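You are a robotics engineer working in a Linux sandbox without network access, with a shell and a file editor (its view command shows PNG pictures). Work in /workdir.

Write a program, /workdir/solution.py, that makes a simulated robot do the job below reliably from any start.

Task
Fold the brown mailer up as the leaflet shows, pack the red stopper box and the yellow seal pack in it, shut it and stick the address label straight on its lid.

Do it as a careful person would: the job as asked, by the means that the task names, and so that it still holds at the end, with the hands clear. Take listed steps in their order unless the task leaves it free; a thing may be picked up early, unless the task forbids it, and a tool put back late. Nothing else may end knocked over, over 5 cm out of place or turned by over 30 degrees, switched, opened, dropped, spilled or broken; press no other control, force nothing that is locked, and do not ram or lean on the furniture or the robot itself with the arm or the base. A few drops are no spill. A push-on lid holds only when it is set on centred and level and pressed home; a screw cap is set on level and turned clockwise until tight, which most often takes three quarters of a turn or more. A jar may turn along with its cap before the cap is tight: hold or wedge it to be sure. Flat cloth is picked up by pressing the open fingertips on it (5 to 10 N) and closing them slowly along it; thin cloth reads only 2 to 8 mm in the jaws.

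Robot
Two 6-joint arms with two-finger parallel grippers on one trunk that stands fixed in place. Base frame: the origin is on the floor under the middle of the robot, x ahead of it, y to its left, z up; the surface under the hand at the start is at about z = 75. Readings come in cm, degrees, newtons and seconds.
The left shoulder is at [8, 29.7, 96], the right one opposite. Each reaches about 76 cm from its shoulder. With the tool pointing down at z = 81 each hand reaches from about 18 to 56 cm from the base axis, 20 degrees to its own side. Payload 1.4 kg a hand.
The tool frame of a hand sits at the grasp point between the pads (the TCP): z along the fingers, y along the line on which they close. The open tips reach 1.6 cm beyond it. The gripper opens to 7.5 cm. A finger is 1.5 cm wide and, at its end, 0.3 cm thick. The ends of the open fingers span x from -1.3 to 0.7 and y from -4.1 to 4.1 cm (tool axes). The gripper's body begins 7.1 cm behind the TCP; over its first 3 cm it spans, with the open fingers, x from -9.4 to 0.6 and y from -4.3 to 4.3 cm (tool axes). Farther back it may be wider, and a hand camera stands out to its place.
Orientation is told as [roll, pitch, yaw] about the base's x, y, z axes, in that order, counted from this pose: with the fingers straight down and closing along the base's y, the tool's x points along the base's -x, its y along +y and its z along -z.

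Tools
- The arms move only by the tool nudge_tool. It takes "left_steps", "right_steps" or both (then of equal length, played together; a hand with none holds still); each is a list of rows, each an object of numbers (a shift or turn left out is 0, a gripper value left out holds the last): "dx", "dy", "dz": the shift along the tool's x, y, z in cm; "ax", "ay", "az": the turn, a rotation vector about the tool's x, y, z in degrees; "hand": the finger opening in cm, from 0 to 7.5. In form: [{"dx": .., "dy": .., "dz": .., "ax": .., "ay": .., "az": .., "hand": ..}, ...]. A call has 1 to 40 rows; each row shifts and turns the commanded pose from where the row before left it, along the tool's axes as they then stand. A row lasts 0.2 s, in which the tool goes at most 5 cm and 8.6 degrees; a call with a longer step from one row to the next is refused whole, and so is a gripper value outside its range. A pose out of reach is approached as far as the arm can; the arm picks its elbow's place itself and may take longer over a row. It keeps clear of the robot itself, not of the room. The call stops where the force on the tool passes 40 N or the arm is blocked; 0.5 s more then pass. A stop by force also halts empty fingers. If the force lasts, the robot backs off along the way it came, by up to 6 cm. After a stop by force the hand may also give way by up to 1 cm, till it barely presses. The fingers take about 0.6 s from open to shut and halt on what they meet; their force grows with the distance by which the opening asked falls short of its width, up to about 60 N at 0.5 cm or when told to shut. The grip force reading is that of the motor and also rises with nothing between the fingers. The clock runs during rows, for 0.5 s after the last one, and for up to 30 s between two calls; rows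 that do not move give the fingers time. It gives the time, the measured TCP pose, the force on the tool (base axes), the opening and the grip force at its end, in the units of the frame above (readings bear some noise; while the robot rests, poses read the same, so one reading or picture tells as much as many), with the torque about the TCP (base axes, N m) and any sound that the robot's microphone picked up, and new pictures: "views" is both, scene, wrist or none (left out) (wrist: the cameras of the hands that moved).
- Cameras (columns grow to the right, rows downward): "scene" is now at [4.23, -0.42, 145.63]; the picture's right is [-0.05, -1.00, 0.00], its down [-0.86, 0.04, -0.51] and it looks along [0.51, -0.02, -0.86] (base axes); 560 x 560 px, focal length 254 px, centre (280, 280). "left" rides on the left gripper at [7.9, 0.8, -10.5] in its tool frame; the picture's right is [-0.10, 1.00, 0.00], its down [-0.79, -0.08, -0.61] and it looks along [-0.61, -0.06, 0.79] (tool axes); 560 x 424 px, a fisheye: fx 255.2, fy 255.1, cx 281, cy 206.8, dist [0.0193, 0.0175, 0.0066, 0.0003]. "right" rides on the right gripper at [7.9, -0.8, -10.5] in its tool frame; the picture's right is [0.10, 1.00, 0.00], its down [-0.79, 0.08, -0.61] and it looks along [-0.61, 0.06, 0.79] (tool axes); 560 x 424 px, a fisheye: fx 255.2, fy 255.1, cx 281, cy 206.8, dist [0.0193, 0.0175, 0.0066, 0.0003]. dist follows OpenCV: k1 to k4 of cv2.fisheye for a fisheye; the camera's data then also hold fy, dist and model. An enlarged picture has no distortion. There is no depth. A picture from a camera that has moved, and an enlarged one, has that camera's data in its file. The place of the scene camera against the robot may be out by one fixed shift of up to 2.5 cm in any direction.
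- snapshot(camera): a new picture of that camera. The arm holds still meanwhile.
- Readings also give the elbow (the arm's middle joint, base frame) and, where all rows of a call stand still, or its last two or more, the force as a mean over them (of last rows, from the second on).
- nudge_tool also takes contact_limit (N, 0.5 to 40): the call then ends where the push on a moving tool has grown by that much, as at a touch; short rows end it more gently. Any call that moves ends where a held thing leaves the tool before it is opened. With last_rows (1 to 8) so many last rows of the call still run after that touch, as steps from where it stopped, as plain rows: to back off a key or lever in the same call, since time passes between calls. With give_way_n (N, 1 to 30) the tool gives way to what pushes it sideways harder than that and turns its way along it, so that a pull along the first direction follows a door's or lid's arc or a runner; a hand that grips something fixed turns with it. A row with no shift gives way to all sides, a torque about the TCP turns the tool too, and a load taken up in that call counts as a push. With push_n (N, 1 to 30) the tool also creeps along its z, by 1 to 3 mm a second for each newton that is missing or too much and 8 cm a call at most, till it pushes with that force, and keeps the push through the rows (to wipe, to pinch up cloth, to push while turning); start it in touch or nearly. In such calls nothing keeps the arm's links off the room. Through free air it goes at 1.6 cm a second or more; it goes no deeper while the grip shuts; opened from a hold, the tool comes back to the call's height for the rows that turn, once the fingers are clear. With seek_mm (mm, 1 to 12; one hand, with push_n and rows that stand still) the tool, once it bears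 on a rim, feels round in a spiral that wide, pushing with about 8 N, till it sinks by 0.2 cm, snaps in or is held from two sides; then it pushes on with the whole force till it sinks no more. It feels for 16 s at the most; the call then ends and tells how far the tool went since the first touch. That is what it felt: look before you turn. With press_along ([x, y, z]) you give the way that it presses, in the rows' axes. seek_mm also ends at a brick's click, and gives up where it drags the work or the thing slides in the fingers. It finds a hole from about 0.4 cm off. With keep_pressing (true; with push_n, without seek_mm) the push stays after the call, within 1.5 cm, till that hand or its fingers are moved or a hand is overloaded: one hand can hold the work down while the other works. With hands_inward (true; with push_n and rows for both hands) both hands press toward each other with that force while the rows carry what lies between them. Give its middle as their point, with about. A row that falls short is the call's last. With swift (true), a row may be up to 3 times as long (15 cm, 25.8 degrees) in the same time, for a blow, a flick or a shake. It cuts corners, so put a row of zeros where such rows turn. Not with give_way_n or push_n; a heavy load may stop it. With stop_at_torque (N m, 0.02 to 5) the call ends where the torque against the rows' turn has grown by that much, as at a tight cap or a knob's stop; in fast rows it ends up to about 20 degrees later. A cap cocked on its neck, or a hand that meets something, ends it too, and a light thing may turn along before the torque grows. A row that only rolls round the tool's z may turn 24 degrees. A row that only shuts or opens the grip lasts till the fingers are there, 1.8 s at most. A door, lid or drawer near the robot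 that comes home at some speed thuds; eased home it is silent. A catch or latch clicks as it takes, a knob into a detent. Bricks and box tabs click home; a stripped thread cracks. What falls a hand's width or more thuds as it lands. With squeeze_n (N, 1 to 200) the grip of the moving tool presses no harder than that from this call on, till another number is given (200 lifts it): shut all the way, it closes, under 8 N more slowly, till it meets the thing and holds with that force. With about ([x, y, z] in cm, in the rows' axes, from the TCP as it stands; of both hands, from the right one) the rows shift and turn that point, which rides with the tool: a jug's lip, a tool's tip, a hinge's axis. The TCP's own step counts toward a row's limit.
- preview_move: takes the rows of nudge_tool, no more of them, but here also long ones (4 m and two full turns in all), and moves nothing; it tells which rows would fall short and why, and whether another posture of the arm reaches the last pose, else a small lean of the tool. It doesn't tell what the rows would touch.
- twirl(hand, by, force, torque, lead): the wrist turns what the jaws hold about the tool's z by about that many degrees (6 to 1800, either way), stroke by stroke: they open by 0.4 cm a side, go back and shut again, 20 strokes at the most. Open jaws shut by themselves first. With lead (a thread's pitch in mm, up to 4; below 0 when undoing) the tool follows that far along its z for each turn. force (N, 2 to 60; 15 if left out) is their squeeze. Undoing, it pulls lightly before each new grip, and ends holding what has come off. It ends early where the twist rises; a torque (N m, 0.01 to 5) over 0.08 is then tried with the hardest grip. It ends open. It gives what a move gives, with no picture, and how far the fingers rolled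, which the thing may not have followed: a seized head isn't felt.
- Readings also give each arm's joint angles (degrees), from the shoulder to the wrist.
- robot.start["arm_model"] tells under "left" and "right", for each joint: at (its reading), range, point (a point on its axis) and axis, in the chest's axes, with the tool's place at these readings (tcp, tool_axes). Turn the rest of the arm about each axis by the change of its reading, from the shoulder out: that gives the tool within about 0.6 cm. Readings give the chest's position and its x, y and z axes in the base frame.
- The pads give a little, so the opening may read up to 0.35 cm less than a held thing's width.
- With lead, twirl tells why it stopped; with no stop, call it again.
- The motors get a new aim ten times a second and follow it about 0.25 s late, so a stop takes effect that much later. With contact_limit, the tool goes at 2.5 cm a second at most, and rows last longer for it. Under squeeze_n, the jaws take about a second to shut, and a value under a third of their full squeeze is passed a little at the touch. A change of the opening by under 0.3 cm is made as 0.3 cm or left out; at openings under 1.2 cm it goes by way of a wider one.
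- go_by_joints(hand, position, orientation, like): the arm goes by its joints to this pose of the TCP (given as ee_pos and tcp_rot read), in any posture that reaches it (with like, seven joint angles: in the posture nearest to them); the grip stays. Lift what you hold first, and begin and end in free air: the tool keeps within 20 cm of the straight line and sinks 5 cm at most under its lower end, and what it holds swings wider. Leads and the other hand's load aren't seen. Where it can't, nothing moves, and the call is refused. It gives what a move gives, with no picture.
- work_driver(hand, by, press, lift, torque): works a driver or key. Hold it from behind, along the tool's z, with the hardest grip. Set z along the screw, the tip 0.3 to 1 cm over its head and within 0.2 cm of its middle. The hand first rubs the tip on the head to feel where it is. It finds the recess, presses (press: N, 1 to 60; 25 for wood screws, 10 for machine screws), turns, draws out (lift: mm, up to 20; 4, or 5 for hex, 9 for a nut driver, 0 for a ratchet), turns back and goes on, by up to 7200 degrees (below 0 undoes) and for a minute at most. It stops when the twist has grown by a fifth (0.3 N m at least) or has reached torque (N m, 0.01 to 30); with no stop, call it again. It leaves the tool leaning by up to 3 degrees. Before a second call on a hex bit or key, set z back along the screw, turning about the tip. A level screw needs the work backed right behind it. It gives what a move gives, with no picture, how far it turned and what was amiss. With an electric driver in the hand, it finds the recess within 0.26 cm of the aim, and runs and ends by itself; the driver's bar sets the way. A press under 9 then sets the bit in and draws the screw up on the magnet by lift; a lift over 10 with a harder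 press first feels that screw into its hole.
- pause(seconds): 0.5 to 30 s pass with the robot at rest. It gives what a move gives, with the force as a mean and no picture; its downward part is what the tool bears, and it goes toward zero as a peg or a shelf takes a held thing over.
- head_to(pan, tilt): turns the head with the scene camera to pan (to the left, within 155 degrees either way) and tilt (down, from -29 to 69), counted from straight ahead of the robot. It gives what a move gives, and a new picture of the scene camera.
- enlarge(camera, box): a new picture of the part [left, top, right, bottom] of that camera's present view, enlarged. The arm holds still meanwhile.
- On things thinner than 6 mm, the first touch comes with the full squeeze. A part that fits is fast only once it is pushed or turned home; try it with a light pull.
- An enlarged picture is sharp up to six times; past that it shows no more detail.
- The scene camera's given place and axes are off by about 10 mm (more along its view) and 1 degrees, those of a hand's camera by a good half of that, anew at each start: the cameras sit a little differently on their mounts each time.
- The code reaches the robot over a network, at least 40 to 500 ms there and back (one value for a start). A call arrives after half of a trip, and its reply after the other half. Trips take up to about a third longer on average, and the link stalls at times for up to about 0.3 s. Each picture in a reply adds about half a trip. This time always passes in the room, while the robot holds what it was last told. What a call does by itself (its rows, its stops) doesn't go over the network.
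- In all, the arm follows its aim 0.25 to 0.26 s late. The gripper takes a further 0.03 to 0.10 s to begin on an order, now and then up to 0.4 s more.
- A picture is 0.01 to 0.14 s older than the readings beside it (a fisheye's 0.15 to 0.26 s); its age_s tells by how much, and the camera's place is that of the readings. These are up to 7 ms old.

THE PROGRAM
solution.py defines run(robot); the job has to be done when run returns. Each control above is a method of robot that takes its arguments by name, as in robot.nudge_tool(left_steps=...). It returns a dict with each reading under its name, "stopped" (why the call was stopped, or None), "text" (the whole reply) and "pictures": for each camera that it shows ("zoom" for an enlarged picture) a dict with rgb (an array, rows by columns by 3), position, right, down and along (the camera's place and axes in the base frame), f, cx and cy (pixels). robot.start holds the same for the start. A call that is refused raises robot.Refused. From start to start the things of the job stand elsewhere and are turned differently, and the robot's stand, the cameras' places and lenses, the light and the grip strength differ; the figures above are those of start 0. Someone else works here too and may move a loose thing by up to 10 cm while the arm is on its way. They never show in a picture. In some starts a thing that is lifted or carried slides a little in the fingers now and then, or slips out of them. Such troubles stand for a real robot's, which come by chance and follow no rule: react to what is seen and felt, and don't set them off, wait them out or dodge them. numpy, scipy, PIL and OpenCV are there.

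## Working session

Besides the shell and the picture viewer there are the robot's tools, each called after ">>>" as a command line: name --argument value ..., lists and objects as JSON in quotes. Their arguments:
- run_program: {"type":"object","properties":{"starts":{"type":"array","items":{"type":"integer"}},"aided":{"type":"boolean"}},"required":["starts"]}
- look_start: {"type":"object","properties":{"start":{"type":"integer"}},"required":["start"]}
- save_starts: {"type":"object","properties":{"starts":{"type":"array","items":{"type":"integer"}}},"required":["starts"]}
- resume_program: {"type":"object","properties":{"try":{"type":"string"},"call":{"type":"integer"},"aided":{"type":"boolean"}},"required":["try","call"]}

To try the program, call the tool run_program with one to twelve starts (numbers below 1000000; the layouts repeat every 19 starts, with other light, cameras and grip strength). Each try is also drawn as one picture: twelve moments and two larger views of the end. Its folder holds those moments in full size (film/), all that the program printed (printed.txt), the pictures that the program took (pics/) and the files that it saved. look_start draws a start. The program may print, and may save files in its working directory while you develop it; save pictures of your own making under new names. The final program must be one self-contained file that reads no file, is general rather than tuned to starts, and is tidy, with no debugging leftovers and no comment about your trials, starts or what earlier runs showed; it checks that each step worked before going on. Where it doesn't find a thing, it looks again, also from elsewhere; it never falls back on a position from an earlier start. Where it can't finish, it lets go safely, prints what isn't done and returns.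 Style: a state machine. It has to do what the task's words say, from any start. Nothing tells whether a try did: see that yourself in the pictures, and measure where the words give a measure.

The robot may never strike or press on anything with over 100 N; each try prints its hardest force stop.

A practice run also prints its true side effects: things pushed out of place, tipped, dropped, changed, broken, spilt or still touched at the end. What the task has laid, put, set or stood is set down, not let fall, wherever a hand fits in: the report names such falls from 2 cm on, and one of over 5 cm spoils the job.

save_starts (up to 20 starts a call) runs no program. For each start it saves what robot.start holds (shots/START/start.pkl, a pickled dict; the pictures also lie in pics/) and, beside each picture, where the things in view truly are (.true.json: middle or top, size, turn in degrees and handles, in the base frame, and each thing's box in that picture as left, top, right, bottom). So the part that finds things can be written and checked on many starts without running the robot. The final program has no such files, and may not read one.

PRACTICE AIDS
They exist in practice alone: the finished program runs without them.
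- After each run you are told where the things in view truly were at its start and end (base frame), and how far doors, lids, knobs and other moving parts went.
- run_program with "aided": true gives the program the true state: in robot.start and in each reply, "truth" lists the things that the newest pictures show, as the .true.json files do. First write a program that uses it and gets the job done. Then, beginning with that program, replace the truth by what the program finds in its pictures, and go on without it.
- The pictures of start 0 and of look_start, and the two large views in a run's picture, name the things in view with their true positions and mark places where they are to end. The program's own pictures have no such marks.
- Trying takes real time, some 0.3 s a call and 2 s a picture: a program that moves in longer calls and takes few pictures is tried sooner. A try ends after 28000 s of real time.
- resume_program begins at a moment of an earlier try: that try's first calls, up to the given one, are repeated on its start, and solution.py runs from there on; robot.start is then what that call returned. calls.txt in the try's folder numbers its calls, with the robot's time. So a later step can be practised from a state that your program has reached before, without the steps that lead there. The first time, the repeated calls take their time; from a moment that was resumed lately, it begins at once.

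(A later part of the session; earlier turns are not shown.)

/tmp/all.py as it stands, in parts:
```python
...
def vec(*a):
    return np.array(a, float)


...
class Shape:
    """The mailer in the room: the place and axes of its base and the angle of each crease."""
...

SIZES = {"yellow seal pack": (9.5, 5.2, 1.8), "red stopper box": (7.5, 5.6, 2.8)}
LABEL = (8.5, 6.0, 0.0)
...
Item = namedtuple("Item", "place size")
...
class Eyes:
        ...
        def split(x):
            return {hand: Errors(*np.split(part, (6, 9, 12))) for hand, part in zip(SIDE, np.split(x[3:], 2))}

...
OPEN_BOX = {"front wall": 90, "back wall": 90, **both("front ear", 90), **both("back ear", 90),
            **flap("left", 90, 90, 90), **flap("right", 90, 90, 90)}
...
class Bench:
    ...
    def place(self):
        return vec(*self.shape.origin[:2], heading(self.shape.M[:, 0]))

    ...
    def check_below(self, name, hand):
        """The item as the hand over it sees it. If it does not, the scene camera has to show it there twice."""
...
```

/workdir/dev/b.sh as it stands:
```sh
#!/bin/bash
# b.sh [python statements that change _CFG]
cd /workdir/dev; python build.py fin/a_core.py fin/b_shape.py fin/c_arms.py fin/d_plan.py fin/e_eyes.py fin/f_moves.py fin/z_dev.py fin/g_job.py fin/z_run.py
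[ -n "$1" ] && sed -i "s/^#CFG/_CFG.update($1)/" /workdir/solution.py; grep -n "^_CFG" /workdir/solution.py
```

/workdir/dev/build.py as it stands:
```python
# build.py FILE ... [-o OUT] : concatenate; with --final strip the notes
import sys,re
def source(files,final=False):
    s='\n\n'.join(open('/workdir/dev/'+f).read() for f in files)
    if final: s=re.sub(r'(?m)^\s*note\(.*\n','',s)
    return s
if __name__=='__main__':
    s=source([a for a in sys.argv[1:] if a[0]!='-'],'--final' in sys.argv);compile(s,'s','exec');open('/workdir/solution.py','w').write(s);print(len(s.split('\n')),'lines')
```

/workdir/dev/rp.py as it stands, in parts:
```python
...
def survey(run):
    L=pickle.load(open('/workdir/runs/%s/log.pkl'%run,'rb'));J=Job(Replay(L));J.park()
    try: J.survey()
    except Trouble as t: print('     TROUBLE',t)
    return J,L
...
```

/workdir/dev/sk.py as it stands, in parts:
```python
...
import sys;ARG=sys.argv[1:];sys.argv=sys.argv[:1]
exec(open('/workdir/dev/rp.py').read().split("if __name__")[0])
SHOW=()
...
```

```bash
cd /workdir/dev; cat fin/e_eyes.py; cat rp.py
```

```text
GAZES = ((0, 62), (22, 56), (-22, 56), (0, 48))
UNFIXED = (np.eye(3), np.zeros(3))
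Sighting = namedtuple("Sighting", "pose camera turn seen tip tint")
Errors = namedtuple("Errors", "skew offset mount_turn mount_shift")
USUAL_ERRORS = Errors(vec(0.5, 0.2, 0.3, 3.5, 2, 2), vec(0.15, 0.15, 0.12), vec(0.35, 0.35, 0.35), vec(0.45, 0.3, 0.45))


def disc(radius):
    return cv2.getStructuringElement(cv2.MORPH_ELLIPSE, (2 * int(radius + 0.5) + 1,) * 2)


def ground(low, high, cell, height=0.0):
    """A grid of points over the table."""
    ticks = [np.arange(a, b, cell) for a, b in zip(low, high)]
    return np.stack(np.meshgrid(*ticks, [TABLE + height], indexing="ij"), -1)[:, :, 0]


def outside_of(outline, pixels):
    """How far each pixel lies outside the convex hull of the outline's points."""
    hull = outline[cv2.convexHull(outline.astype(np.float32), returnPoints=False)[:, 0]]
    normals = (np.roll(hull, -1, 0) - hull) @ vec((0, -1), (1, 0))
    normals /= np.linalg.norm(normals, axis=1, keepdims=True) + 1e-9
    return (pixels @ normals.T - (hull * normals).sum(1)).max(1)


def overlay(view, mask, points, corners_at, guesses):
    """Move a convex thing, from the best of the guesses, till it covers what the mask shows at the points.

    Gives its parameters and the share of overlap.
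    """
    pixels, shown = view.project(points), view.sample(mask.astype(np.float32), points[None])[0]

    def cover(x, blur):
        return expit(-outside_of(view.project(corners_at(x)), pixels) / view.scale(points[0]) / blur)

    x = min(guesses, key=lambda guess: np.abs(cover(guess, 0.3) - shown).sum())
    for blur in (0.3, 0.08):
        x = least_squares(lambda x: cover(x, blur) - shown, x, max_nfev=15, x_scale="jac").x
    covered = cover(x, 0.02)
    return x, np.minimum(covered, shown).sum() / max(np.maximum(covered, shown).sum(), 1)


def fingertip_seen(view, pose):
    """The direction (tool axes) in which a hand's camera shows the tip of the shut fingers."""
    corner, across = pose.p + pose.R @ LOW_CORNER, pose.R[:, 1]
    out = unit(np.cross(across, corner - view.position))
    out *= np.sign(out @ pose.R[:, 2])
    a, b = np.meshgrid(np.arange(-2.5, 1.5, 0.04), np.arange(-1.6, 1.61, 0.04), indexing="ij")
    shifts = a[..., None] * out + b[..., None] * across
    light = view.sample(view.light, corner + shifts)
    parts, _ = ndimage.label(light < np.percentile(light, (8, 70)).mean())
    finger = parts == np.bincount(parts[0][parts[0] > 0], minlength=1).argmax()
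    top = np.flatnonzero(finger.any(1))[-4:]
    error = shifts[top][finger[top]].mean(0) + 0.06 * out
    return unit(corner + error - view.position) @ pose.R if np.linalg.norm(error) < 1.3 else None


def true_camera(hand, errors, reading, position):
    """How a hand's camera, said to be at position, is truly turned against its data, and where it is."""
    p, R, _ = bent(hand, reading, errors.skew)
    return (R @ from_rotvec(errors.mount_turn) @ reading.R.T,
            p + errors.offset + R @ ((position - reading.p) @ reading.R + errors.mount_shift))


def sighting_misfit(hand, errors, sightings, origin, M):
    """How badly an arm's errors suit what is usual, and what its camera saw of a blank at origin, turned by M."""
    # Skewed joints or not, the motors tell the place of fingertips that point down in front of their shoulder.
    upright = Pose(vec(40, 30 * SIDE[hand], 85), turn(EY, -5) @ DOWN)
    p, R, _ = bent(hand, upright, errors.skew)
    off = p + errors.offset - upright.p + (R - upright.R) @ TIP + (0.1, 0, 0.07)
    misfits = [error / usual for error, usual in zip(errors._replace(offset=off), USUAL_ERRORS)]
    for one in sightings:
        T, position = true_camera(hand, errors, one.pose, one.camera)
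        misfits += [(position - origin - M @ one.seen) / 0.2, rotvec(T.T @ M @ one.turn) / 0.35]
        if one.tip is not None:
            ray = LOW_CORNER - (one.camera - one.pose.p) @ one.pose.R - errors.mount_shift
            misfits.append(np.cross(ray @ from_rotvec(errors.mount_turn), one.tip) / 0.12)
    return np.concatenate(misfits)


def colour_of(view, name):
    """How much each pixel has the item's colour, from 0 to 1."""
    red, yellow = np.moveaxis(view.hues, 2, 0)
    if name.startswith("red"):
        return np.clip((red - 1.2 * np.abs(yellow) - 0.03) / 0.25, 0, 1)
    return np.clip((yellow - 1.6 * np.abs(red) - 0.03) / 0.25, 0, 1)


def in_sight(view, grid, mailer):
    """Where neither the robot nor the mailer hides a grid of points."""
    points = grid.reshape(-1, 3)
    return (view.shows(points) & (mailer.first_hit(view.position, points)[1] < 0)).reshape(grid.shape[:2])


def coloured_spots(view, name, mailer, grid):
    """Points of the grid where small blobs have an item's colour, the clearest first."""
    colour = view.sample(colour_of(view, name), grid) * in_sight(view, grid, mailer)
    blobs = ndimage.gaussian_filter(colour, 3) - 1.5 * ndimage.gaussian_filter(colour, 12)
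    peaks = (blobs == ndimage.maximum_filter(blobs, 17)) & (blobs > 0.01)
    return grid[peaks][np.argsort(-blobs[peaks])]


class Patch:
    """The piece of a picture round a spot where an item may be.

    Glare can turn an item's top white, so it is known by its outline and by the colour of its sides.
    """
    CELL, HALF = 0.1, 14

    def __init__(self, view, name, centre, mailer):
        grid = ground(centre[:2] - self.HALF, centre[:2] + self.HALF - self.CELL / 2, self.CELL, 3)
        self.centre, self.eye, self.corner = vec(*centre[:2], 0), view.position, grid[0, 0]
        self.logs, self.colour = view.sample(view.logs, grid), view.sample(colour_of(view, name), grid)
        seen = ndimage.binary_erosion(in_sight(view, grid[2::5, 2::5], mailer), border_value=1)
        self.seen = np.kron(seen, np.ones((5, 5), np.float32))
        light = self.logs.mean(2)
        bright = np.clip((light - min(np.median(light) + 0.1, 5.3)) / 0.15, 0, 1) * (view.sample(view.brown, grid) < 0.7)
        self.top = cv2.morphologyEx(np.maximum(self.colour, bright), cv2.MORPH_CLOSE, disc(5))

    def cells(self, points):
        rays = points - self.eye
        spots = self.eye[:2] + rays[..., :2] * (self.corner[2] - self.eye[2]) / rays[..., 2:]
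        return tuple(np.clip((spots - self.corner[:2]) / self.CELL + 0.5, 0, len(self.seen) - 1).astype(int).T)

    def mean(self, values, cells, weights):
        """The mean of what is seen, where that is at least half."""
        weights = np.broadcast_to(weights, values.T.shape)
        seen = self.seen[cells].T * weights
        return (values.T * seen).sum(1) / np.maximum(seen.sum(1), 0.5 * weights.sum(1) + 1e-6)

    def share(self, image, points, weights=1.0):
        cells = self.cells(points)
        return self.mean(image[cells], cells, weights)

    def edge(self, points, across, weights):
        inner, outer = self.cells(points - across), self.cells(points + across)
        change = np.abs(self.logs[inner] - self.logs[outer]).max(2)
        return self.mean(change / (change + 0.08), outer, weights)

    def likeness(self, size, spots, yaw, width):
        """How much the picture looks like a block with that yaw at each of the spots."""
        outline = np.c_[rectangle(-size[0] / 2, size[0] / 2, -size[1] / 2, size[1] / 2), np.zeros(4)] @ turn(EZ, yaw).T
        sides = [(np.linspace(a, b, int(np.linalg.norm(b - a) / 0.8) + 2)[1:-1], unit(np.cross(b - a, EZ)))
                 for a, b in zip(outline, np.roll(outline, -1, 0))]
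        out = np.vstack([np.broadcast_to(normal, points.shape) for points, normal in sides])
        foot, up = np.vstack([points for points, _ in sides]) + spots[:, None] + EZ * TABLE, EZ * size[2]
        facing = np.maximum(((self.eye - foot) * out).sum(2), 0)
        rim, inset = foot + (facing == 0)[..., None] * up, foot + up - (0.2 + width) * out
        edges = self.edge(np.hstack([rim, foot + up]), width * np.vstack([out, out]),
                          np.hstack([np.ones_like(facing), 0.4 * (facing > 0)]))
        coloured = np.maximum(self.share(self.colour, foot + up / 2, facing), self.share(self.colour, inset))
        return (edges * np.minimum(0.3 + coloured, 1) + 0.5 * (self.share(self.top, inset) - 1)
                - 0.3 * self.share(self.colour, rim + (0.3 + width) * out))

    def fit(self, sizes, widths=(0.4, 0.25, 0.25, 0.15)):
        """The item of one of these sizes that suits the picture best, and how well it does."""
        fits = []
        for i, size in enumerate(sizes):
            place, steps, turns = self.centre, np.arange(-4.8, 5, 0.6), np.arange(-90, 90, 10)
            for width in (0.4, *widths):
                spots = vec(*place[:2], 0) + [(a, b, 0) for a in steps for b in steps]
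                worths = np.array([self.likeness(size, spots, place[2] + angle, width) for angle in turns])
                worths -= 0.005 * np.linalg.norm(spots - self.centre, axis=1)
                j, k = np.unravel_index(worths.argmax(), worths.shape)
                place = vec(*spots[k, :2], place[2] + turns[j])
                steps, turns = np.linspace(-1.5, 1.5, 7) * width, np.linspace(-25, 25, 9) * width
            fits.append((Item(place, size), worths.max() - 0.1 * i))
        return max(fits, key=lambda fit: fit[1])


def lying(name):
    """An item's sizes when it lies flat and when it stands on its long side."""
    length, width, thickness = SIZES[name]
    return (length, width, thickness), (length, thickness, width)


class Eyes:
    """The cameras, and how to find the things of the job in their pictures."""

    def __init__(self, arms):
        self.arms, self.fix, self.tint, self.overview = arms, UNFIXED, None, None
        self.gaze, self.hand_cameras = GAZES[0], {}

    def view(self, picture):
        return View(picture, self.fix, self.arms.cover(), self.tint)

    def wide(self, gaze=None):
        pan, tilt = gaze or self.gaze
        picture = self.arms.call("head_to", pan=pan, tilt=tilt)["pictures"]["scene"]
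        if self.tint is None:
            self.tint = View(picture, self.fix).tint
        self.overview = self.view(picture)
        return self.overview

    def search(self, finder, *arguments):
        """Try a finder on a new wide picture and, if need be, with the head turned elsewhere."""
        for gaze in dict.fromkeys((self.gaze, *GAZES)):
            self.wide(gaze)
            found = finder(*arguments)
            if found is not None:
                break
        if gaze != self.gaze:
            self.wide()
        return found

    def close(self, point, size):
        """An enlarged picture, size cm wide, round a point."""
        half = min(round(size / 2 * self.overview.scale(point)), 279)
        left, top = (int(x) for x in np.clip(self.overview.project(point) - half, 0, 559 - 2 * half))
        reply = self.arms.call("enlarge", camera="scene", box=[left, top, left + 2 * half, top + 2 * half])
        return self.view(reply["pictures"]["zoom"])

    def correct(self, T, start, end):
        """Put the camera right, so that what it showed at start it shows at end, turned by T."""
        R, shift = self.fix
        self.fix = T @ R, T @ (shift - start) + end
        self.overview = View(self.overview.picture, self.fix, self.overview.arms, self.tint)

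    def find_blank(self):
        """The flat blank. Its size and flatness also tell the camera's height and tilt."""
        worth, shape = locate(self.overview, Shape(vec(38, 2, TABLE), np.eye(3), {}), 20, range(-180, 180, 5))
        if worth < 0.25:
            return None
        view = self.close(shape.origin + 8 * shape.M[:, 0], 68)
        shape = refine(view, shape, (3, 3, 2, 1, 1, 4), {}, (1.0, 0.6, 0.4, 0.25, 0.15, 0.1))[0]
        note("blank", worth, share_met(view, shape), shape.origin, rotvec(shape.M))
        if share_met(view, shape) < 0.3:
            return None
        T = from_rotvec(np.degrees(np.cross(shape.M[:, 2], EZ)))
        origin = (view.position + T @ (shape.origin - view.position)) * vec(1, 1, 0) + EZ * TABLE
        self.correct(T, shape.origin, origin)
        return Shape(origin, turn(EZ, heading(T @ shape.M[:, 0])), {})

    def sight(self, hand, blank):
        """What a hand's camera tells over the flat blank: how the hand is truly turned and shifted."""
        pose = self.arms.reading(hand)
        view = View(self.arms.call("snapshot", camera=hand)["pictures"][hand], UNFIXED, self.arms.cover())
        shapes = [blank, locate(view, blank, 6, range(-9, 10, 3))[1]]
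        shapes = [refine(view, s, (2, 2, 1, 4, 4, 4), {}, (1.5, 1.2, 1, 0.8, 0.6, 0.4, 0.25))[0] for s in shapes]
        shapes = [refine(view, s, (2, 2, 2, 4, 4, 4), {}, (0.25, 0.15, 0.1, 0.1))[0] for s in shapes]
        shape = max(shapes, key=lambda s: agreement(view, s))
        T = blank.M @ shape.M.T
        note("sight", hand, share_met(view, shape), rotvec(T), T @ (pose.p - shape.origin) + blank.origin - pose.p)
        if share_met(view, shape) < 0.35 or np.linalg.norm(rotvec(T)) > 12:
            return None
        return Sighting(pose, view.position, T, T @ (view.position - shape.origin), fingertip_seen(view, pose), view.tint)

    def calibrate(self, sightings, blank):
        """Put the hands' readings and the cameras right, so that they agree. Gives the shift and turn of the scene."""
        def split(x):
            return {hand: Errors(*np.split(part, (6, 9, 12))) for hand, part in zip(SIDE, np.split(x[3:], 2))}

        def misfit(x):
            return np.concatenate([x[:3] / (1.5, 1.5, 0.7)] + [
                sighting_misfit(hand, errors, sightings[hand], blank.origin + (x[0], x[1], 0), turn(EZ, x[2]))
                for hand, errors in split(x).items()])

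        x = least_squares(misfit, np.zeros(33), loss="soft_l1", f_scale=2, max_nfev=12).x
        for hand, errors in split(x).items():
            self.arms.skew[hand], self.arms.offset[hand] = errors.skew, errors.offset
            self.hand_cameras[hand] = errors, sightings[hand][0].tint
            note("calibrated", hand, *errors, x[:3], np.abs(misfit(x)).max())
        self.correct(turn(EZ, x[2]), blank.origin, blank.origin + (x[0], x[1], 0))
        return x[:3]

    def item_near(self, name, mailer, centre):
        for _ in range(2):
            item, worth = Patch(self.close(vec(*centre[:2], TABLE), 26), name, centre, mailer).fit(lying(name))
            note("item", name, item.place, item.size[2], worth)
            if worth < 0.4 or np.abs(item.place[:2] - centre[:2]).max() < 4:
                break
            centre = item.place
        return item if worth > (0.78 if self.hidden(item, mailer) else 0.6) else None

    def hidden(self, item, mailer):
        """Whether the mailer hides a good part of an item from the scene camera."""
        return (mailer.first_hit(self.overview.position, item_points(item))[1] > 0).mean() > 0.2

    def item_below(self, hand, name, mailer, item):
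        """An item as the camera of the hand over its expected place shows it."""
        picture = self.arms.call("snapshot", camera=hand)["pictures"][hand]
        errors, tint = self.hand_cameras[hand]
        T, position = true_camera(hand, errors, self.arms.reading(hand), picture["position"])
        view = View(picture, (T, position - T @ picture["position"]), self.arms.cover(), tint)
        widths = (0.4, 0.25, 0.25)
        fits = [Patch(view, name, item.place, mailer).fit([item.size], widths)]
        if fits[0][1] < 0.78:
            spots = coloured_spots(view, name, mailer, ground(item.place[:2] - 16, item.place[:2] + 16, 0.5, 1))
            fits += [Patch(view, name, spot, mailer).fit(lying(name), widths) for spot in spots[:2]]
        seen, worth = max(fits, key=lambda fit: fit[1])
        note("wrist", name, seen.place, seen.size[2], worth)
        return seen if worth > 0.6 else None

    def find_item(self, name, mailer):
        """An item, on the table or in the mailer."""
        spots = coloured_spots(self.overview, name, mailer, ground((15, -50), (90, 60), 0.5, 1))
        fits = [Patch(self.overview, name, spot, mailer).fit(lying(name)[:1], ()) for spot in spots[:5]]
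        for guess, worth in sorted(fits, key=lambda fit: -fit[1])[:3]:
            item = worth > 0.25 and self.item_near(name, mailer, guess.place)
            if item:
                return item
        return None

    def paper_at(self, view, points, corners_at, guesses):
        """Fit the label to the white paper that the picture shows at the points."""
        points = points[view.shows(points)]
        if len(points) < 500:
            return guesses[0], 0
        paper = np.percentile(view.sample(view.light, points[None]), 95)
        mask = ndimage.binary_fill_holes((view.light > paper - 0.3) & (view.brown < 0.6)).astype(np.uint8)
        mask = cv2.morphologyEx(mask, cv2.MORPH_CLOSE, disc(0.5 * view.scale(points[0])))
        return overlay(view, ndimage.binary_fill_holes(mask), points, corners_at, guesses)

    def find_label(self):
        """The label's place on its feeder; its heading runs from its free end to the feeder."""
        grid = ground((22, -62), (78, 20), 0.5, FEEDER[2])
        light, best = self.overview.sample(self.overview.light, grid), (0, None)
        cells = ground((-11, -11), (11.1, 11.1), 0.5) - EZ * TABLE
        for yaw in range(-80, 81, 10):
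            along, across, _ = np.moveaxis(cells @ turn(EZ, yaw), 2, 0)
            paper = (np.abs(along) < LABEL[0] / 2) & (np.abs(across) < LABEL[1] / 2)
            feeder = (np.abs(along - 2) < 7) & (np.abs(across) < 5.5) & ~paper
            template = paper / paper.sum() - feeder / feeder.sum()
            score = cv2.matchTemplate(light, template.astype(np.float32), cv2.TM_CCORR)
            if score.max() > best[0]:
                best = score.max(), vec(*grid[22:, 22:][np.unravel_index(score.argmax(), score.shape)][:2], yaw)
        worth, place = best
        if worth < 0.5:
            return None
        view = self.close(put(EZ * FEEDER[2], place), 24)
        points = put(ground((-6.5, -5), (6.5, 5), 0.15, FEEDER[2] - TABLE).reshape(-1, 3), place)
        place, overlap = self.paper_at(view, points, lambda x: put(corners(LABEL, FEEDER[2]), x), [place])
        note("label", worth, place, overlap)
        return place if overlap > 0.8 else None

    def label_at(self, middle, M):
        """How a label expected at middle with axes M lies in its plane (shift and turn), and how well that fits."""
        points = (ground((-6, -4.5), (6, 4.5), 0.15).reshape(-1, 3) - EZ * TABLE) @ M.T + middle
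        return self.paper_at(self.close(middle, 20), points,
                             lambda x: (put(corners(LABEL), x) - EZ * TABLE) @ M.T + middle, [np.zeros(3)])

    def map_room(self, blank, items, label):
        """The table's outline, and points on all that stands on it and is not to be moved."""
        view, cell = self.overview, 0.5
        grid = ground((17.5, -70), (88, 65), cell)
        pixels = view.project(grid.reshape(-1, 3))

        def round_about(points, margin):
            near = outside_of(view.project(points), pixels) < margin * view.scale(points[0])
            return near.reshape(grid.shape[:2])

        logs = view.sample(view.logs, grid)
        steep = sum(ndimage.gaussian_gradient_magnitude(logs[..., i], 0.8) for i in range(3)) > 0.13
        red, yellow = np.moveaxis(view.sample(cv2.GaussianBlur(view.hues, (0, 0), 1.5), grid), 2, 0)
        gray = (np.abs(red + yellow) < 0.33) & (np.abs(red - yellow) < 0.11)
        loose = ndimage.binary_dilation((blank.first_hit(view.position, grid.reshape(-1, 3))[0] >= 0)
                                        .reshape(gray.shape), disc(4))
        parts, _ = ndimage.label(ndimage.binary_opening(gray & ~steep, disc(2)))
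        feeder = vec(*put(vec(4.15, 0, 0), label)[:2], label[2])
        beside = ndimage.binary_dilation(loose, disc(3))

        def parts_at(seeds):
            return np.isin(parts, np.flatnonzero(np.bincount(parts[seeds & (parts > 0)], minlength=1) > 20))

        table = parts_at(beside & (grid[..., 0] > blank.origin[0]))
        (front, right, _), (back, left, _) = np.percentile(grid[table], (0.2, 99.8), axis=0) + vec((-1,), (1,))
        beside |= round_about(put(corners(FEEDER), feeder), 5) & (grid[..., 0] < feeder[0])
        table |= parts_at(beside & (grid[..., 0] > front + 2))
        right = min(right, grid[table][:, 1].min())
        for item in items:
            loose |= round_about(put(corners(item.size), item.place), 3)
        unknown = ~(table | loose | round_about(put(corners(FEEDER), feeder), 2.5))
        unknown &= view.shows(grid.reshape(-1, 3)).reshape(table.shape) & (grid[..., 0] > front + 3)
        unknown = ndimage.binary_opening(unknown & (grid[..., 1] < left - 3) & (grid[..., 0] < back), disc(5))
        rim = unknown & ~ndimage.binary_erosion(unknown, disc(1)) & (np.indices(unknown.shape).sum(0) % 2 == 0)
        low = ndimage.binary_dilation(red > 0.6, disc(14))
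        fixed = [block_points(feeder, feeder[2], FEEDER), put(corners(LABEL, FEEDER[2]), label)]
        fixed += [grid[rim & (~low | (z < 4))] + EZ * z for z in np.arange(0, 26, 1.75)]
        return Room(self.arms, rectangle(front, back, right, left), np.vstack(fixed))
# replay a logged run's survey offline: python rp.py RUN...
import sys,pickle,time,traceback;sys.path.insert(0,'/workdir/dev')
from build import source
_src=source(['fin/%s.py'%f for f in 'a_core b_shape c_arms d_plan e_eyes f_moves g_job'.split()]);open('/tmp/all.py','w').write(_src);exec(compile(_src,'/tmp/all.py','exec'))
def fmt(a): return ' '.join('%.2f'%x if isinstance(x,(float,np.floating)) else str(np.round(x,1).tolist()).replace(' ','') if isinstance(x,np.ndarray) else str(x) for x in a)
SHOW=('stations','TROUBLE','item','label','calibrated')
def note(*a):
    if a[0] in SHOW: print('    ',fmt(a)[:150])
class Replay:
    class Refused(Exception): pass
    def __init__(s,L,i=0): s.L=L;s.i=i;s.start=dict(L[max(i-1,0)][2])
    def __getattr__(s,name):
        def call(**k):
            if name in('nudge_tool','go_by_joints'):
                j=s.i
                while j<len(s.L) and s.L[j][0] in('nudge_tool','go_by_joints'): j+=1
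                s.i=j;return {**s.L[j-1][2],'stopped':None}
            for j in range(s.i,len(s.L)):
                n,a,r=s.L[j]
                if n==name and (n!='enlarge' or abs(np.array(a['box'])-k['box']).max()<14) and (n=='enlarge' or a==k):
                    if j<s.i+3: s.i=j+1
                    return r
            if name=='enlarge':
                p=dict([r for n,a,r in s.L[:s.i] if n=='head_to'][-1]['pictures']['scene']);l,t,r,b=k['box'];q=560/(r-l);print('     (upscaled)')
                p.update(rgb=cv2.resize(p['rgb'][t:b,l:r],(560,560),interpolation=cv2.INTER_CUBIC),f=p['f']*q,cx=(p['cx']-l)*q,cy=(p['cy']-t)*q);return dict(pictures=dict(zoom=p))
            return [r for n,a,r in s.L[:s.i] if n==name][-1]
        return call
def survey(run):
    L=pickle.load(open('/workdir/runs/%s/log.pkl'%run,'rb'));J=Job(Replay(L));J.park()
    try: J.survey()
    except Trouble as t: print('     TROUBLE',t)
    return J,L
if __name__=='__main__':
    ROOMS=pickle.load(open('/workdir/dev/rooms.pkl','rb'))
    for run in sys.argv[1:]:
        print(run);t=time.time();J,L=survey(run);print('     %.0fs'%(time.time()-t))
        if J.room: ROOMS[int(run.split('start')[1])%19]=(J.room.outline,J.room.fixed)
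    pickle.dump(ROOMS,open('/workdir/dev/rooms.pkl','wb'))
```

```bash
cd /workdir/dev; cat > /tmp/w1.py <<'E'
import sys,glob;sys.argv=sys.argv[:1]
exec(open('/workdir/dev/rp.py').read().split("if __name__")[0])
SHOW=('wrist','below','  look')
for run in ('045_start580','045_start578'):
    J,L=survey(run);R=J.arms.robot
    lines=open('/workdir/runs/%s/log.txt'%run).read().split('\n')
    for i,(n,a,r) in enumerate(L):
        if n=='snapshot' and i>40:
            pre=[l for l in lines if l and l.split()[0].isdigit() and int(l.split()[0])<=i and ' item ' in l]
            w=[l for l in lines if l.startswith('%d wrist'%(i+1))]
            print(run,i,w)
            name='red stopper box' if 'red' in w[0] else 'yellow seal pack'
            p=[l for l in pre if name in l][-1];pl=np.array(eval(p[p.index('['):p.index(']')+1]))
            J.arms.now.update(L[i-1][2]);R.i=i;J.items[name]=Item(pl,SIZES[name]);J.shape=Shape(vec(43,5,75),np.eye(3),OPEN_BOX);t=time.time()
            try: print('  ->',J.check_below(name,a['camera']).place.round(1),'%.1fs'%(time.time()-t))
            except Trouble as e: print('  T',e,J.items[name].place.round(1),'%.1fs'%(time.time()-t))
E
python /tmp/w1.py 2>&1 | cut -c1-200
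```

```text
       look 0.86 [39.8,-9.2,9.0]
045_start580 48 []
Traceback (most recent call last):
  File "/tmp/w1.py", line 12, in <module>
    name='red stopper box' if 'red' in w[0] else 'yellow seal pack'
                                       ~^^^
IndexError: list index out of range
```

```bash
cd /workdir/dev; grep -n "wrist\|below" ../runs/045_start580/log.txt ../runs/045_start578/log.txt | cut -c1-150; sed -i "s/if l.startswith('%d wrist'%(i+1))\]/if l.startswith('%d wrist'%(i+1)) or l.startswith('%d below'%(i+1))]\n            if not w: continue/" /tmp/w1.py; python /tmp/w1.py 2>&1 | cut -c1-200
```

```text
../runs/045_start580/log.txt:41:34 below yellow seal pack [43.1,25.2,5.0] [0.0,0.2,0.0] 0.91
../runs/045_start580/log.txt:58:49 below red stopper box [47.2,13.6,-29.1] [0.0,-0.1,0.0] 0.86
../runs/045_start580/log.txt:329:266 below yellow seal pack [56.7,28.8,-41.6] [-0.1,0.1,0.6] 0.92
../runs/045_start580/log.txt:359:293 below red stopper box [61.8,22.7,-7.8] [-3.8,0.1,0.3] 0.72
../runs/045_start580/log.txt:375:308 below red stopper box [61.8,22.7,-8.4] [-2.8,-0.0,3.1] 0.66
../runs/045_start580/log.txt:397:324 below red stopper box [63.0,23.5,-27.5] [-4.0,0.7,-2.5] 0.71
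../runs/045_start580/log.txt:412:334 below red stopper box [62.9,23.6,-32.5] [-6.0,0.8,2.5] 0.72
../runs/045_start578/log.txt:40:32 below red stopper box [46.4,30.0,-48.4] [-0.8,0.2,0.9] 0.84
../runs/045_start578/log.txt:332:262 below yellow seal pack [63.4,29.9,32.5] [-0.2,0.1,1.6] 0.90
../runs/045_start578/log.txt:358:282 below red stopper box [48.0,34.8,-14.1] [3.6,-0.2,-10.0] 0.55
../runs/045_start578/log.txt:374:294 below red stopper box [56.2,31.8,-15.0] [-0.5,0.2,-1.6] 0.87
       look 0.86 [39.8,-9.2,9.0]
045_start580 48 ['49 below red stopper box [47.2,13.6,-29.1] [0.0,-0.1,0.0] 0.86']
     wrist red stopper box [47.1,13.6,-30.0] 2.80 0.63
     below red stopper box [47.2,13.6,-29.1] [-0.1,-0.0,-0.9]
  -> [ 47.1  13.6 -30. ] 0.7s
045_start580 265 ['266 below yellow seal pack [56.7,28.8,-41.6] [-0.1,0.1,0.6] 0.92']
     wrist yellow seal pack [56.7,29.0,-40.9] 1.80 0.92
     below yellow seal pack [56.7,28.8,-41.6] [-0.1,0.1,0.7]
  -> [ 56.7  29.  -40.9] 0.3s
045_start580 292 ['293 below red stopper box [61.8,22.7,-7.8] [-3.8,0.1,0.3] 0.72']
     wrist red stopper box [64.0,21.5,-10.0] 2.80 0.86
     below red stopper box [61.8,22.7,-7.8] [2.3,-0.9,-2.2]
  -> [ 63.3  21.6 -10. ] 0.3s
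045_start580 307 ['308 below red stopper box [61.8,22.7,-8.4] [-2.8,-0.0,3.1] 0.66']
     wrist red stopper box [64.0,21.5,-8.4] 2.80 0.87
     below red stopper box [61.8,22.7,-8.4] [2.4,-0.9,-0.0]
  -> [63.3 21.6 -8.4] 0.3s
045_start580 323 ['324 below red stopper box [63.0,23.5,-27.5] [-4.0,0.7,-2.5] 0.71']
     wrist red stopper box [65.3,23.1,-30.0] 2.80 0.86
     below red stopper box [63.0,23.5,-27.5] [2.2,0.7,-2.5]
  -> [ 64.7  23.4 -30. ] 0.3s
045_start580 333 ['334 below red stopper box [62.9,23.6,-32.5] [-6.0,0.8,2.5] 0.72']
     wrist red stopper box [65.1,23.2,-32.5] 2.80 0.83
     below red stopper box [62.9,23.6,-32.5] [2.1,0.8,0.0]
  -> [ 64.6  23.5 -32.5] 0.3s
       look 0.70 [43.7,-5.0,46.7]
045_start578 261 ['262 below yellow seal pack [63.4,29.9,32.5] [-0.2,0.1,1.6] 0.90']
     wrist yellow seal pack [63.1,29.9,34.1] 1.80 0.90
     below yellow seal pack [63.4,29.9,32.5] [-0.3,0.2,1.6]
  -> [63.1 29.9 34.1] 0.3s
045_start578 281 ['282 below red stopper box [48.0,34.8,-14.1] [3.6,-0.2,-10.0] 0.55']
     wrist red stopper box [55.1,32.4,-13.4] 2.80 0.77
     below red stopper box [48.0,34.8,-14.1] [7.5,-0.6,0.7]
  T the red stopper box has been moved [ 55.1  32.4 -13.4] 0.9s
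045_start578 293 ['294 below red stopper box [56.2,31.8,-15.0] [-0.5,0.2,-1.6] 0.87']
     wrist red stopper box [55.8,32.1,-16.6] 2.80 0.87
     below red stopper box [56.2,31.8,-15.0] [-0.5,0.2,-1.6]
  -> [ 55.9  32.1 -16.6] 0.2s
```

```bash
cd /workdir/dev; grep -v '^[0-9]*    \.' ../runs/045_start580/log.txt | grep -n "red \|red st" | cut -c1-190 | head -24
```

```text
2:4   T M [37.4,-9.9,75.1] 8.0 0; red st [47.5,13.5,76.4] 151.0 0; yellow [43.4,25.2,75.9] 5.0 0; addres [46.9,-43.0,82.5] -25.0 0; label  [50.6,-44.7,78.7] -115.0 0
19:25 item red stopper box [47.2,13.6,-28.4] 2.80 0.87
27:46 item red stopper box [47.2,13.6,-29.1] 2.80 0.88
28:46 aside red stopper box ('left', Grasp(lean=30, back=0, askew=0, roll=0, end=0)) [47.2,13.6,-29.1] [64.0,21.5,-8.3]
29:49 below red stopper box [47.2,13.6,-29.1] [0.0,-0.1,0.0] 0.86
30:61   T red st [64.2,21.6,76.4] 171.0 0
40:78 item red stopper box [64.0,21.8,-8.4] 2.80 0.86
48:92 item red stopper box [64.0,21.7,-8.4] 2.80 0.86
60:112 item red stopper box [64.0,21.7,-8.4] 2.80 0.86
75:146 item red stopper box [64.0,21.7,-8.4] 2.80 0.86
90:176 item red stopper box [64.0,21.7,-8.4] 2.80 0.86
101:195 item red stopper box [64.0,21.7,-8.4] 2.80 0.86
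150:285 item red stopper box [61.6,22.0,-7.5] 5.60 0.49
151:287 item red stopper box [61.4,22.2,-9.1] 5.60 0.46
152:289 item red stopper box [61.8,22.7,-7.8] 5.60 0.69
153:290 seat red stopper box [16.2,24.2,11.7,16.1]
154:293 below red stopper box [61.8,22.7,-7.8] [-3.8,0.1,0.3] 0.72
155:293 TROUBLE the red stopper box is not under the hand 
160:300 item red stopper box [61.3,22.2,-10.0] 5.60 0.48
161:302 item red stopper box [61.4,22.2,-10.0] 5.60 0.46
162:304 item red stopper box [61.8,22.7,-8.4] 5.60 0.69
163:305 seat red stopper box [16.2,24.2,11.7,16.2]
164:308 below red stopper box [61.8,22.7,-8.4] [-2.8,-0.0,3.1] 0.66
165:313 TROUBLE did not get the red stopper box squarely 
```

```bash
cd /workdir/dev; ./b.sh "troubles=4,until=1150"; cd /workdir; python -c "import solution; print('ok')"; rm -rf dev/fin_046; cp -r dev/fin dev/fin_046
```

```text
2783 lines
2747:_CFG = dict(stop=None, troubles=4, resume=None, until=1500)
2748:_CFG.update(troubles=4,until=1150)
ok
```

>>> run_program --starts '[763,764,766,770,778,761,762,767,769,771,775,777]' --aided true

```text
start 763: the program ran to its end; ended at 962 s after 400 calls; force stops 0; side effects: none; picture: runs/046_start763/film.png
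truly, at the start (base frame, cm): brown mailer middle [44.3, 1.6, 75.1], turned 158.0 degrees; red stopper box middle [55.6, 21.4, 76.4], turned -169.0 degrees; brown mailer inside top [44.1, 1.2, 75.3], turned 158.0 degrees; yellow seal pack middle [39.7, 36.7, 75.9], turned 28.0 degrees; address label middle [55.5, -35.9, 82.5], turned -112.0 degrees; brown mailer right lid wing middle [26.5, -12.0, 75.1], turned to 0.0 degrees (shut 90.0, open 0.0); brown mailer lid middle [37.0, -16.2, 75.1], turned to -0.0 degrees (shut 90.0, open 0.0); brown mailer right back ear middle [29.3, -2.6, 75.1], turned to 0.0 degrees (shut 90.0, open 0.0); brown mailer back wall middle [40.6, -7.4, 75.1], turned to -0.0 degrees (shut 90.0, open 0.0); brown mailer tuck flap middle [33.6, -24.7, 75.1], turned to -0.0 degrees (shut 90.0, open 0.0); brown mailer right wall top middle [28.2, 8.1, 75.1], turned to 0.0 degrees (shut 90.0, open 0.0); brown mailer right front ear middle [36.5, 15.1, 75.1], turned to -0.0 degrees (shut 90.0, open 0.0); brown mailer right inner wall middle [24.7, 9.5, 75.1], turned to 0.0 degrees (shut 90.0, open 0.0); brown mailer right outer wall middle [31.8, 6.7, 75.1], turned to 0.0 degrees (shut 90.0, open 0.0); brown mailer left lid wing middle [47.6, -20.5, 75.1], turned to 0.0 degrees (shut 90.0, open 0.0); brown mailer left back ear middle [52.0, -11.9, 75.1], turned to 0.0 degrees (shut 90.0, open 0.0)
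truly, at the end (base frame, cm): brown mailer middle [40.6, 7.2, 75.1], turned -86.0 degrees; red stopper box middle [40.4, 10.5, 76.7], turned -177.0 degrees; address label middle [41.6, 5.4, 82.2], turned -86.0 degrees; brown mailer left wall top middle [39.9, 16.7, 82.3], turned to 84.0 degrees (shut 90.0, open 0.0); brown mailer left outer wall middle [39.9, 17.1, 78.7], turned to 89.6 degrees (shut 90.0, open 0.0); brown mailer left inner wall middle [40.0, 16.4, 78.8], turned to 95.5 degrees (shut 90.0, open 0.0); brown mailer left lid wing middle [40.1, 16.0, 79.4], turned to 89.1 degrees (shut 90.0, open 0.0); brown mailer left back ear middle [43.3, 16.9, 78.5], turned to 89.6 degrees (shut 90.0, open 0.0); brown mailer front wall middle [34.4, 6.8, 78.7], turned to 89.3 degrees (shut 90.0, open 0.0); brown mailer tuck flap middle [34.7, 6.9, 78.6], turned to 88.5 degrees (shut 90.0, open 0.0); red scrap tray middle [46.5, -62.0, 76.7], turned -90.0 degrees; brown mailer lid middle [40.6, 7.2, 82.0], turned to 91.2 degrees (shut 90.0, open 0.0); label feeder middle [59.3, -37.4, 78.7], turned -112.0 degrees
truly, parts that move: brown mailer right lid wing turns from 90 (shut) to 0 (open) degrees: 0 at the start, 0 to 98.1 on the way, 88.7 at the end; brown mailer lid turns from 90 (shut) to 0 (open) degrees: -0 at the start, -0.9 to 91.2 on the way, 91.2 at the end; brown mailer right back ear turns from 90 (shut) to 0 (open) degrees: 0 at the start, 0 to 172 on the way, 89.6 at the end; brown mailer back wall turns from 90 (shut) to 0 (open) degrees: -0 at the start, -0.7 to 91.1 on the way, 91.1 at the end; brown mailer tuck flap turns from 90 (shut) to 0 (open) degrees: -0 at the start, -14.4 to 136.8 on the way, 88.5 at the end; brown mailer right wall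 top turns from 90 (shut) to 0 (open) degrees: 0 at the start, 0 to 99.4 on the way, 82.3 at the end; brown mailer right front ear turns from 90 (shut) to 0 (open) degrees: -0 at the start, -75.5 to 159.3 on the way, 89.6 at the end; brown mailer right inner wall turns from 90 (shut) to 0 (open) degrees: 0 at the start, 0 to 108.9 on the way, 97.5 at the end
Done. The label lies 1 degrees off straight.

start 764: the program ran to its end; ended at 777 s after 385 calls; force stops 0; side effects: none; picture: runs/046_start764/film.png
truly, at the start (base frame, cm): brown mailer middle [43.2, 5.2, 75.1], turned -97.0 degrees; red stopper box middle [40.1, 37.0, 76.4], turned -24.0 degrees; brown mailer inside top [43.6, 5.2, 75.3], turned -97.0 degrees; yellow seal pack middle [55.1, 39.1, 75.9], turned 68.0 degrees; address label middle [57.6, -19.5, 82.5], turned -125.0 degrees; brown mailer right front ear middle [32.3, -5.8, 75.1], turned to -0.0 degrees (shut 90.0, open 0.0); brown mailer front wall middle [33.6, 6.4, 75.1], turned to 0.0 degrees (shut 90.0, open 0.0); brown mailer left front ear middle [35.2, 18.5, 75.1], turned to -0.0 degrees (shut 90.0, open 0.0); brown mailer right outer wall middle [41.7, -8.1, 75.1], turned to 0.0 degrees (shut 90.0, open 0.0); brown mailer right wall top middle [41.2, -11.9, 75.1], turned to 0.0 degrees (shut 90.0, open 0.0); brown mailer right inner wall middle [40.8, -15.7, 75.1], turned to 0.0 degrees (shut 90.0, open 0.0); brown mailer left outer wall middle [44.8, 18.5, 75.1], turned to 0.0 degrees (shut 90.0, open 0.0); brown mailer left wall top middle [45.2, 22.4, 75.1], turned to 0.0 degrees (shut 90.0, open 0.0); brown mailer left inner wall middle [45.7, 26.2, 75.1], turned to 0.0 degrees (shut 90.0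, open 0.0); brown mailer right back ear middle [51.3, -8.0, 75.1], turned to 0.0 degrees (shut 90.0, open 0.0); brown mailer left back ear middle [54.2, 16.3, 75.1], turned to 0.0 degrees (shut 90.0, open 0.0)
truly, at the end (base frame, cm): brown mailer middle [40.8, 5.3, 75.1], turned -87.0 degrees; red stopper box middle [41.1, 8.9, 76.7], turned -1.0 degrees; address label middle [42.0, 3.5, 82.2], turned -87.0 degrees; brown mailer left wall top middle [40.3, 14.8, 82.3], turned to 81.9 degrees (shut 90.0, open 0.0); brown mailer left outer wall middle [40.3, 15.2, 78.7], turned to 89.7 degrees (shut 90.0, open 0.0); brown mailer left inner wall middle [40.3, 14.5, 78.8], turned to 97.4 degrees (shut 90.0, open 0.0); red scrap tray middle [51.5, -52.0, 76.7], turned -90.0 degrees; brown mailer front wall middle [34.6, 5.0, 78.7], turned to 89.3 degrees (shut 90.0, open 0.0); brown mailer tuck flap middle [34.9, 5.0, 78.6], turned to 88.5 degrees (shut 90.0, open 0.0); brown mailer lid middle [40.8, 5.3, 82.0], turned to 91.1 degrees (shut 90.0, open 0.0); brown mailer right wall top middle [41.4, -4.2, 82.3], turned to 84.9 degrees (shut 90.0, open 0.0); brown mailer right front ear middle [37.9, -4.4, 78.6], turned to 89.5 degrees (shut 90.0, open 0.0)
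truly, parts that move: brown mailer right front ear turns from 90 (shut) to 0 (open) degrees: -0 at the start, -76.7 to 157.9 on the way, 89.5 at the end; brown mailer front wall turns from 90 (shut) to 0 (open) degrees: 0 at the start, 0 to 160.9 on the way, 89.3 at the end; brown mailer left front ear turns from 90 (shut) to 0 (open) degrees: -0 at the start, -76.7 to 158.9 on the way, 89.6 at the end; brown mailer right outer wall turns from 90 (shut) to 0 (open) degrees: 0 at the start, -0.3 to 90.3 on the way, 89.6 at the end; brown mailer right wall top turns from 90 (shut) to 0 (open) degrees: 0 at the start, 0 to 99.5 on the way, 84.9 at the end; brown mailer right inner wall turns from 90 (shut) to 0 (open) degrees: 0 at the start, 0 to 110.4 on the way, 94.5 at the end; brown mailer left outer wall turns from 90 (shut) to 0 (open) degrees: 0 at the start, -0.7 to 90.3 on the way, 89.7 at the end; brown mailer left wall top turns from 90 (shut) to 0 (open) degrees: 0 at the start, 0 to 99.7 on the way, 81.9 at the end
Done. The label lies 0 degrees off straight.

start 766: the program ran to its end; ended at 803 s after 427 calls; force stops 0; side effects: none; picture: runs/046_start766/film.png
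truly, at the start (base frame, cm): brown mailer middle [38.5, 2.6, 75.1], turned -85.0 degrees; red stopper box middle [20.7, 21.5, 76.4], turned 98.0 degrees; brown mailer inside top [38.9, 2.6, 75.3], turned -85.0 degrees; yellow seal pack middle [52.5, 33.0, 75.9], turned 44.0 degrees; address label middle [51.2, -23.1, 82.5], turned -101.0 degrees; brown mailer left inner wall middle [36.8, 23.6, 75.1], turned to 0.0 degrees (shut 90.0, open 0.0); brown mailer left wall top middle [37.1, 19.8, 75.1], turned to 0.0 degrees (shut 90.0, open 0.0); brown mailer left outer wall middle [37.5, 15.9, 75.1], turned to 0.0 degrees (shut 90.0, open 0.0); brown mailer left front ear middle [28.0, 14.0, 75.1], turned to -0.0 degrees (shut 90.0, open 0.0); brown mailer left back ear middle [47.1, 15.5, 75.1], turned to 0.0 degrees (shut 90.0, open 0.0); red scrap tray middle [41.5, -57.0, 76.7], turned -90.0 degrees; brown mailer front wall middle [28.9, 1.8, 75.1], turned to 0.0 degrees (shut 90.0, open 0.0); brown mailer back wall middle [48.2, 3.3, 75.1], turned to -0.0 degrees (shut 90.0, open 0.0); brown mailer left lid wing middle [56.8, 15.4, 75.1], turned to 0.0 degrees (shut 90.0, open 0.0); brown mailer right inner wall middle [40.2, -18.5, 75.1], turned to 0.0 degrees (shut 90.0, open 0.0); brown mailer lid middle [57.7, 4.1, 75.1], turned to -0.0 degrees (shut 90.0, open 0.0)
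truly, at the end (base frame, cm): brown mailer middle [41.9, 6.3, 75.1], turned -92.0 degrees; red stopper box middle [42.1, 9.3, 76.7], turned -1.0 degrees; brown mailer inside top [42.3, 6.3, 75.3], turned -92.0 degrees; address label middle [42.7, 4.6, 82.2], turned -92.0 degrees; red scrap tray middle [41.5, -57.0, 76.7], turned -90.0 degrees; brown mailer left wall top middle [42.2, 15.8, 82.3], turned to 88.6 degrees (shut 90.0, open 0.0); brown mailer left front ear middle [38.7, 15.9, 78.6], turned to 89.5 degrees (shut 90.0, open 0.0); brown mailer left outer wall middle [42.2, 16.1, 78.7], turned to 89.6 degrees (shut 90.0, open 0.0); brown mailer left lid wing middle [42.2, 15.0, 79.4], turned to 89.1 degrees (shut 90.0, open 0.0); brown mailer left inner wall middle [42.2, 15.4, 78.8], turned to 90.9 degrees (shut 90.0, open 0.0); brown mailer front wall middle [35.7, 6.5, 78.7], turned to 89.3 degrees (shut 90.0, open 0.0); brown mailer tuck flap middle [36.0, 6.5, 78.6], turned to 88.5 degrees (shut 90.0, open 0.0); label feeder middle [55.1, -23.9, 78.7], turned -101.0 degrees; brown mailer lid middle [41.9, 6.3, 82.0], turned to 91.1 degrees (shut 90.0, open 0.0); brown mailer right wall top middle [41.5, -3.2, 82.3], turned to 83.7 degrees (shut 90.0, open 0.0)
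truly, parts that move: brown mailer left inner wall turns from 90 (shut) to 0 (open) degrees: 0 at the start, 0 to 110.5 on the way, 90.9 at the end; brown mailer left wall top turns from 90 (shut) to 0 (open) degrees: 0 at the start, 0 to 99.4 on the way, 88.6 at the end; brown mailer left outer wall turns from 90 (shut) to 0 (open) degrees: 0 at the start, -1.1 to 90.3 on the way, 89.6 at the end; brown mailer left front ear turns from 90 (shut) to 0 (open) degrees: -0 at the start, -76.8 to 156.2 on the way, 89.5 at the end; brown mailer left back ear turns from 90 (shut) to 0 (open) degrees: 0 at the start, 0 to 172 on the way, 89.6 at the end; brown mailer front wall turns from 90 (shut) to 0 (open) degrees: 0 at the start, 0 to 160.9 on the way, 89.3 at the end; brown mailer back wall turns from 90 (shut) to 0 (open) degrees: -0 at the start, -0.9 to 91.1 on the way, 91.1 at the end; brown mailer left lid wing turns from 90 (shut) to 0 (open) degrees: 0 at the start, 0 to 93.8 on the way, 89.1 at the end
Done. The label lies 0 degrees off straight.

start 770: the program ran to its end; ended at 823 s after 399 calls; force stops 0; side effects: none; picture: runs/046_start770/film.png
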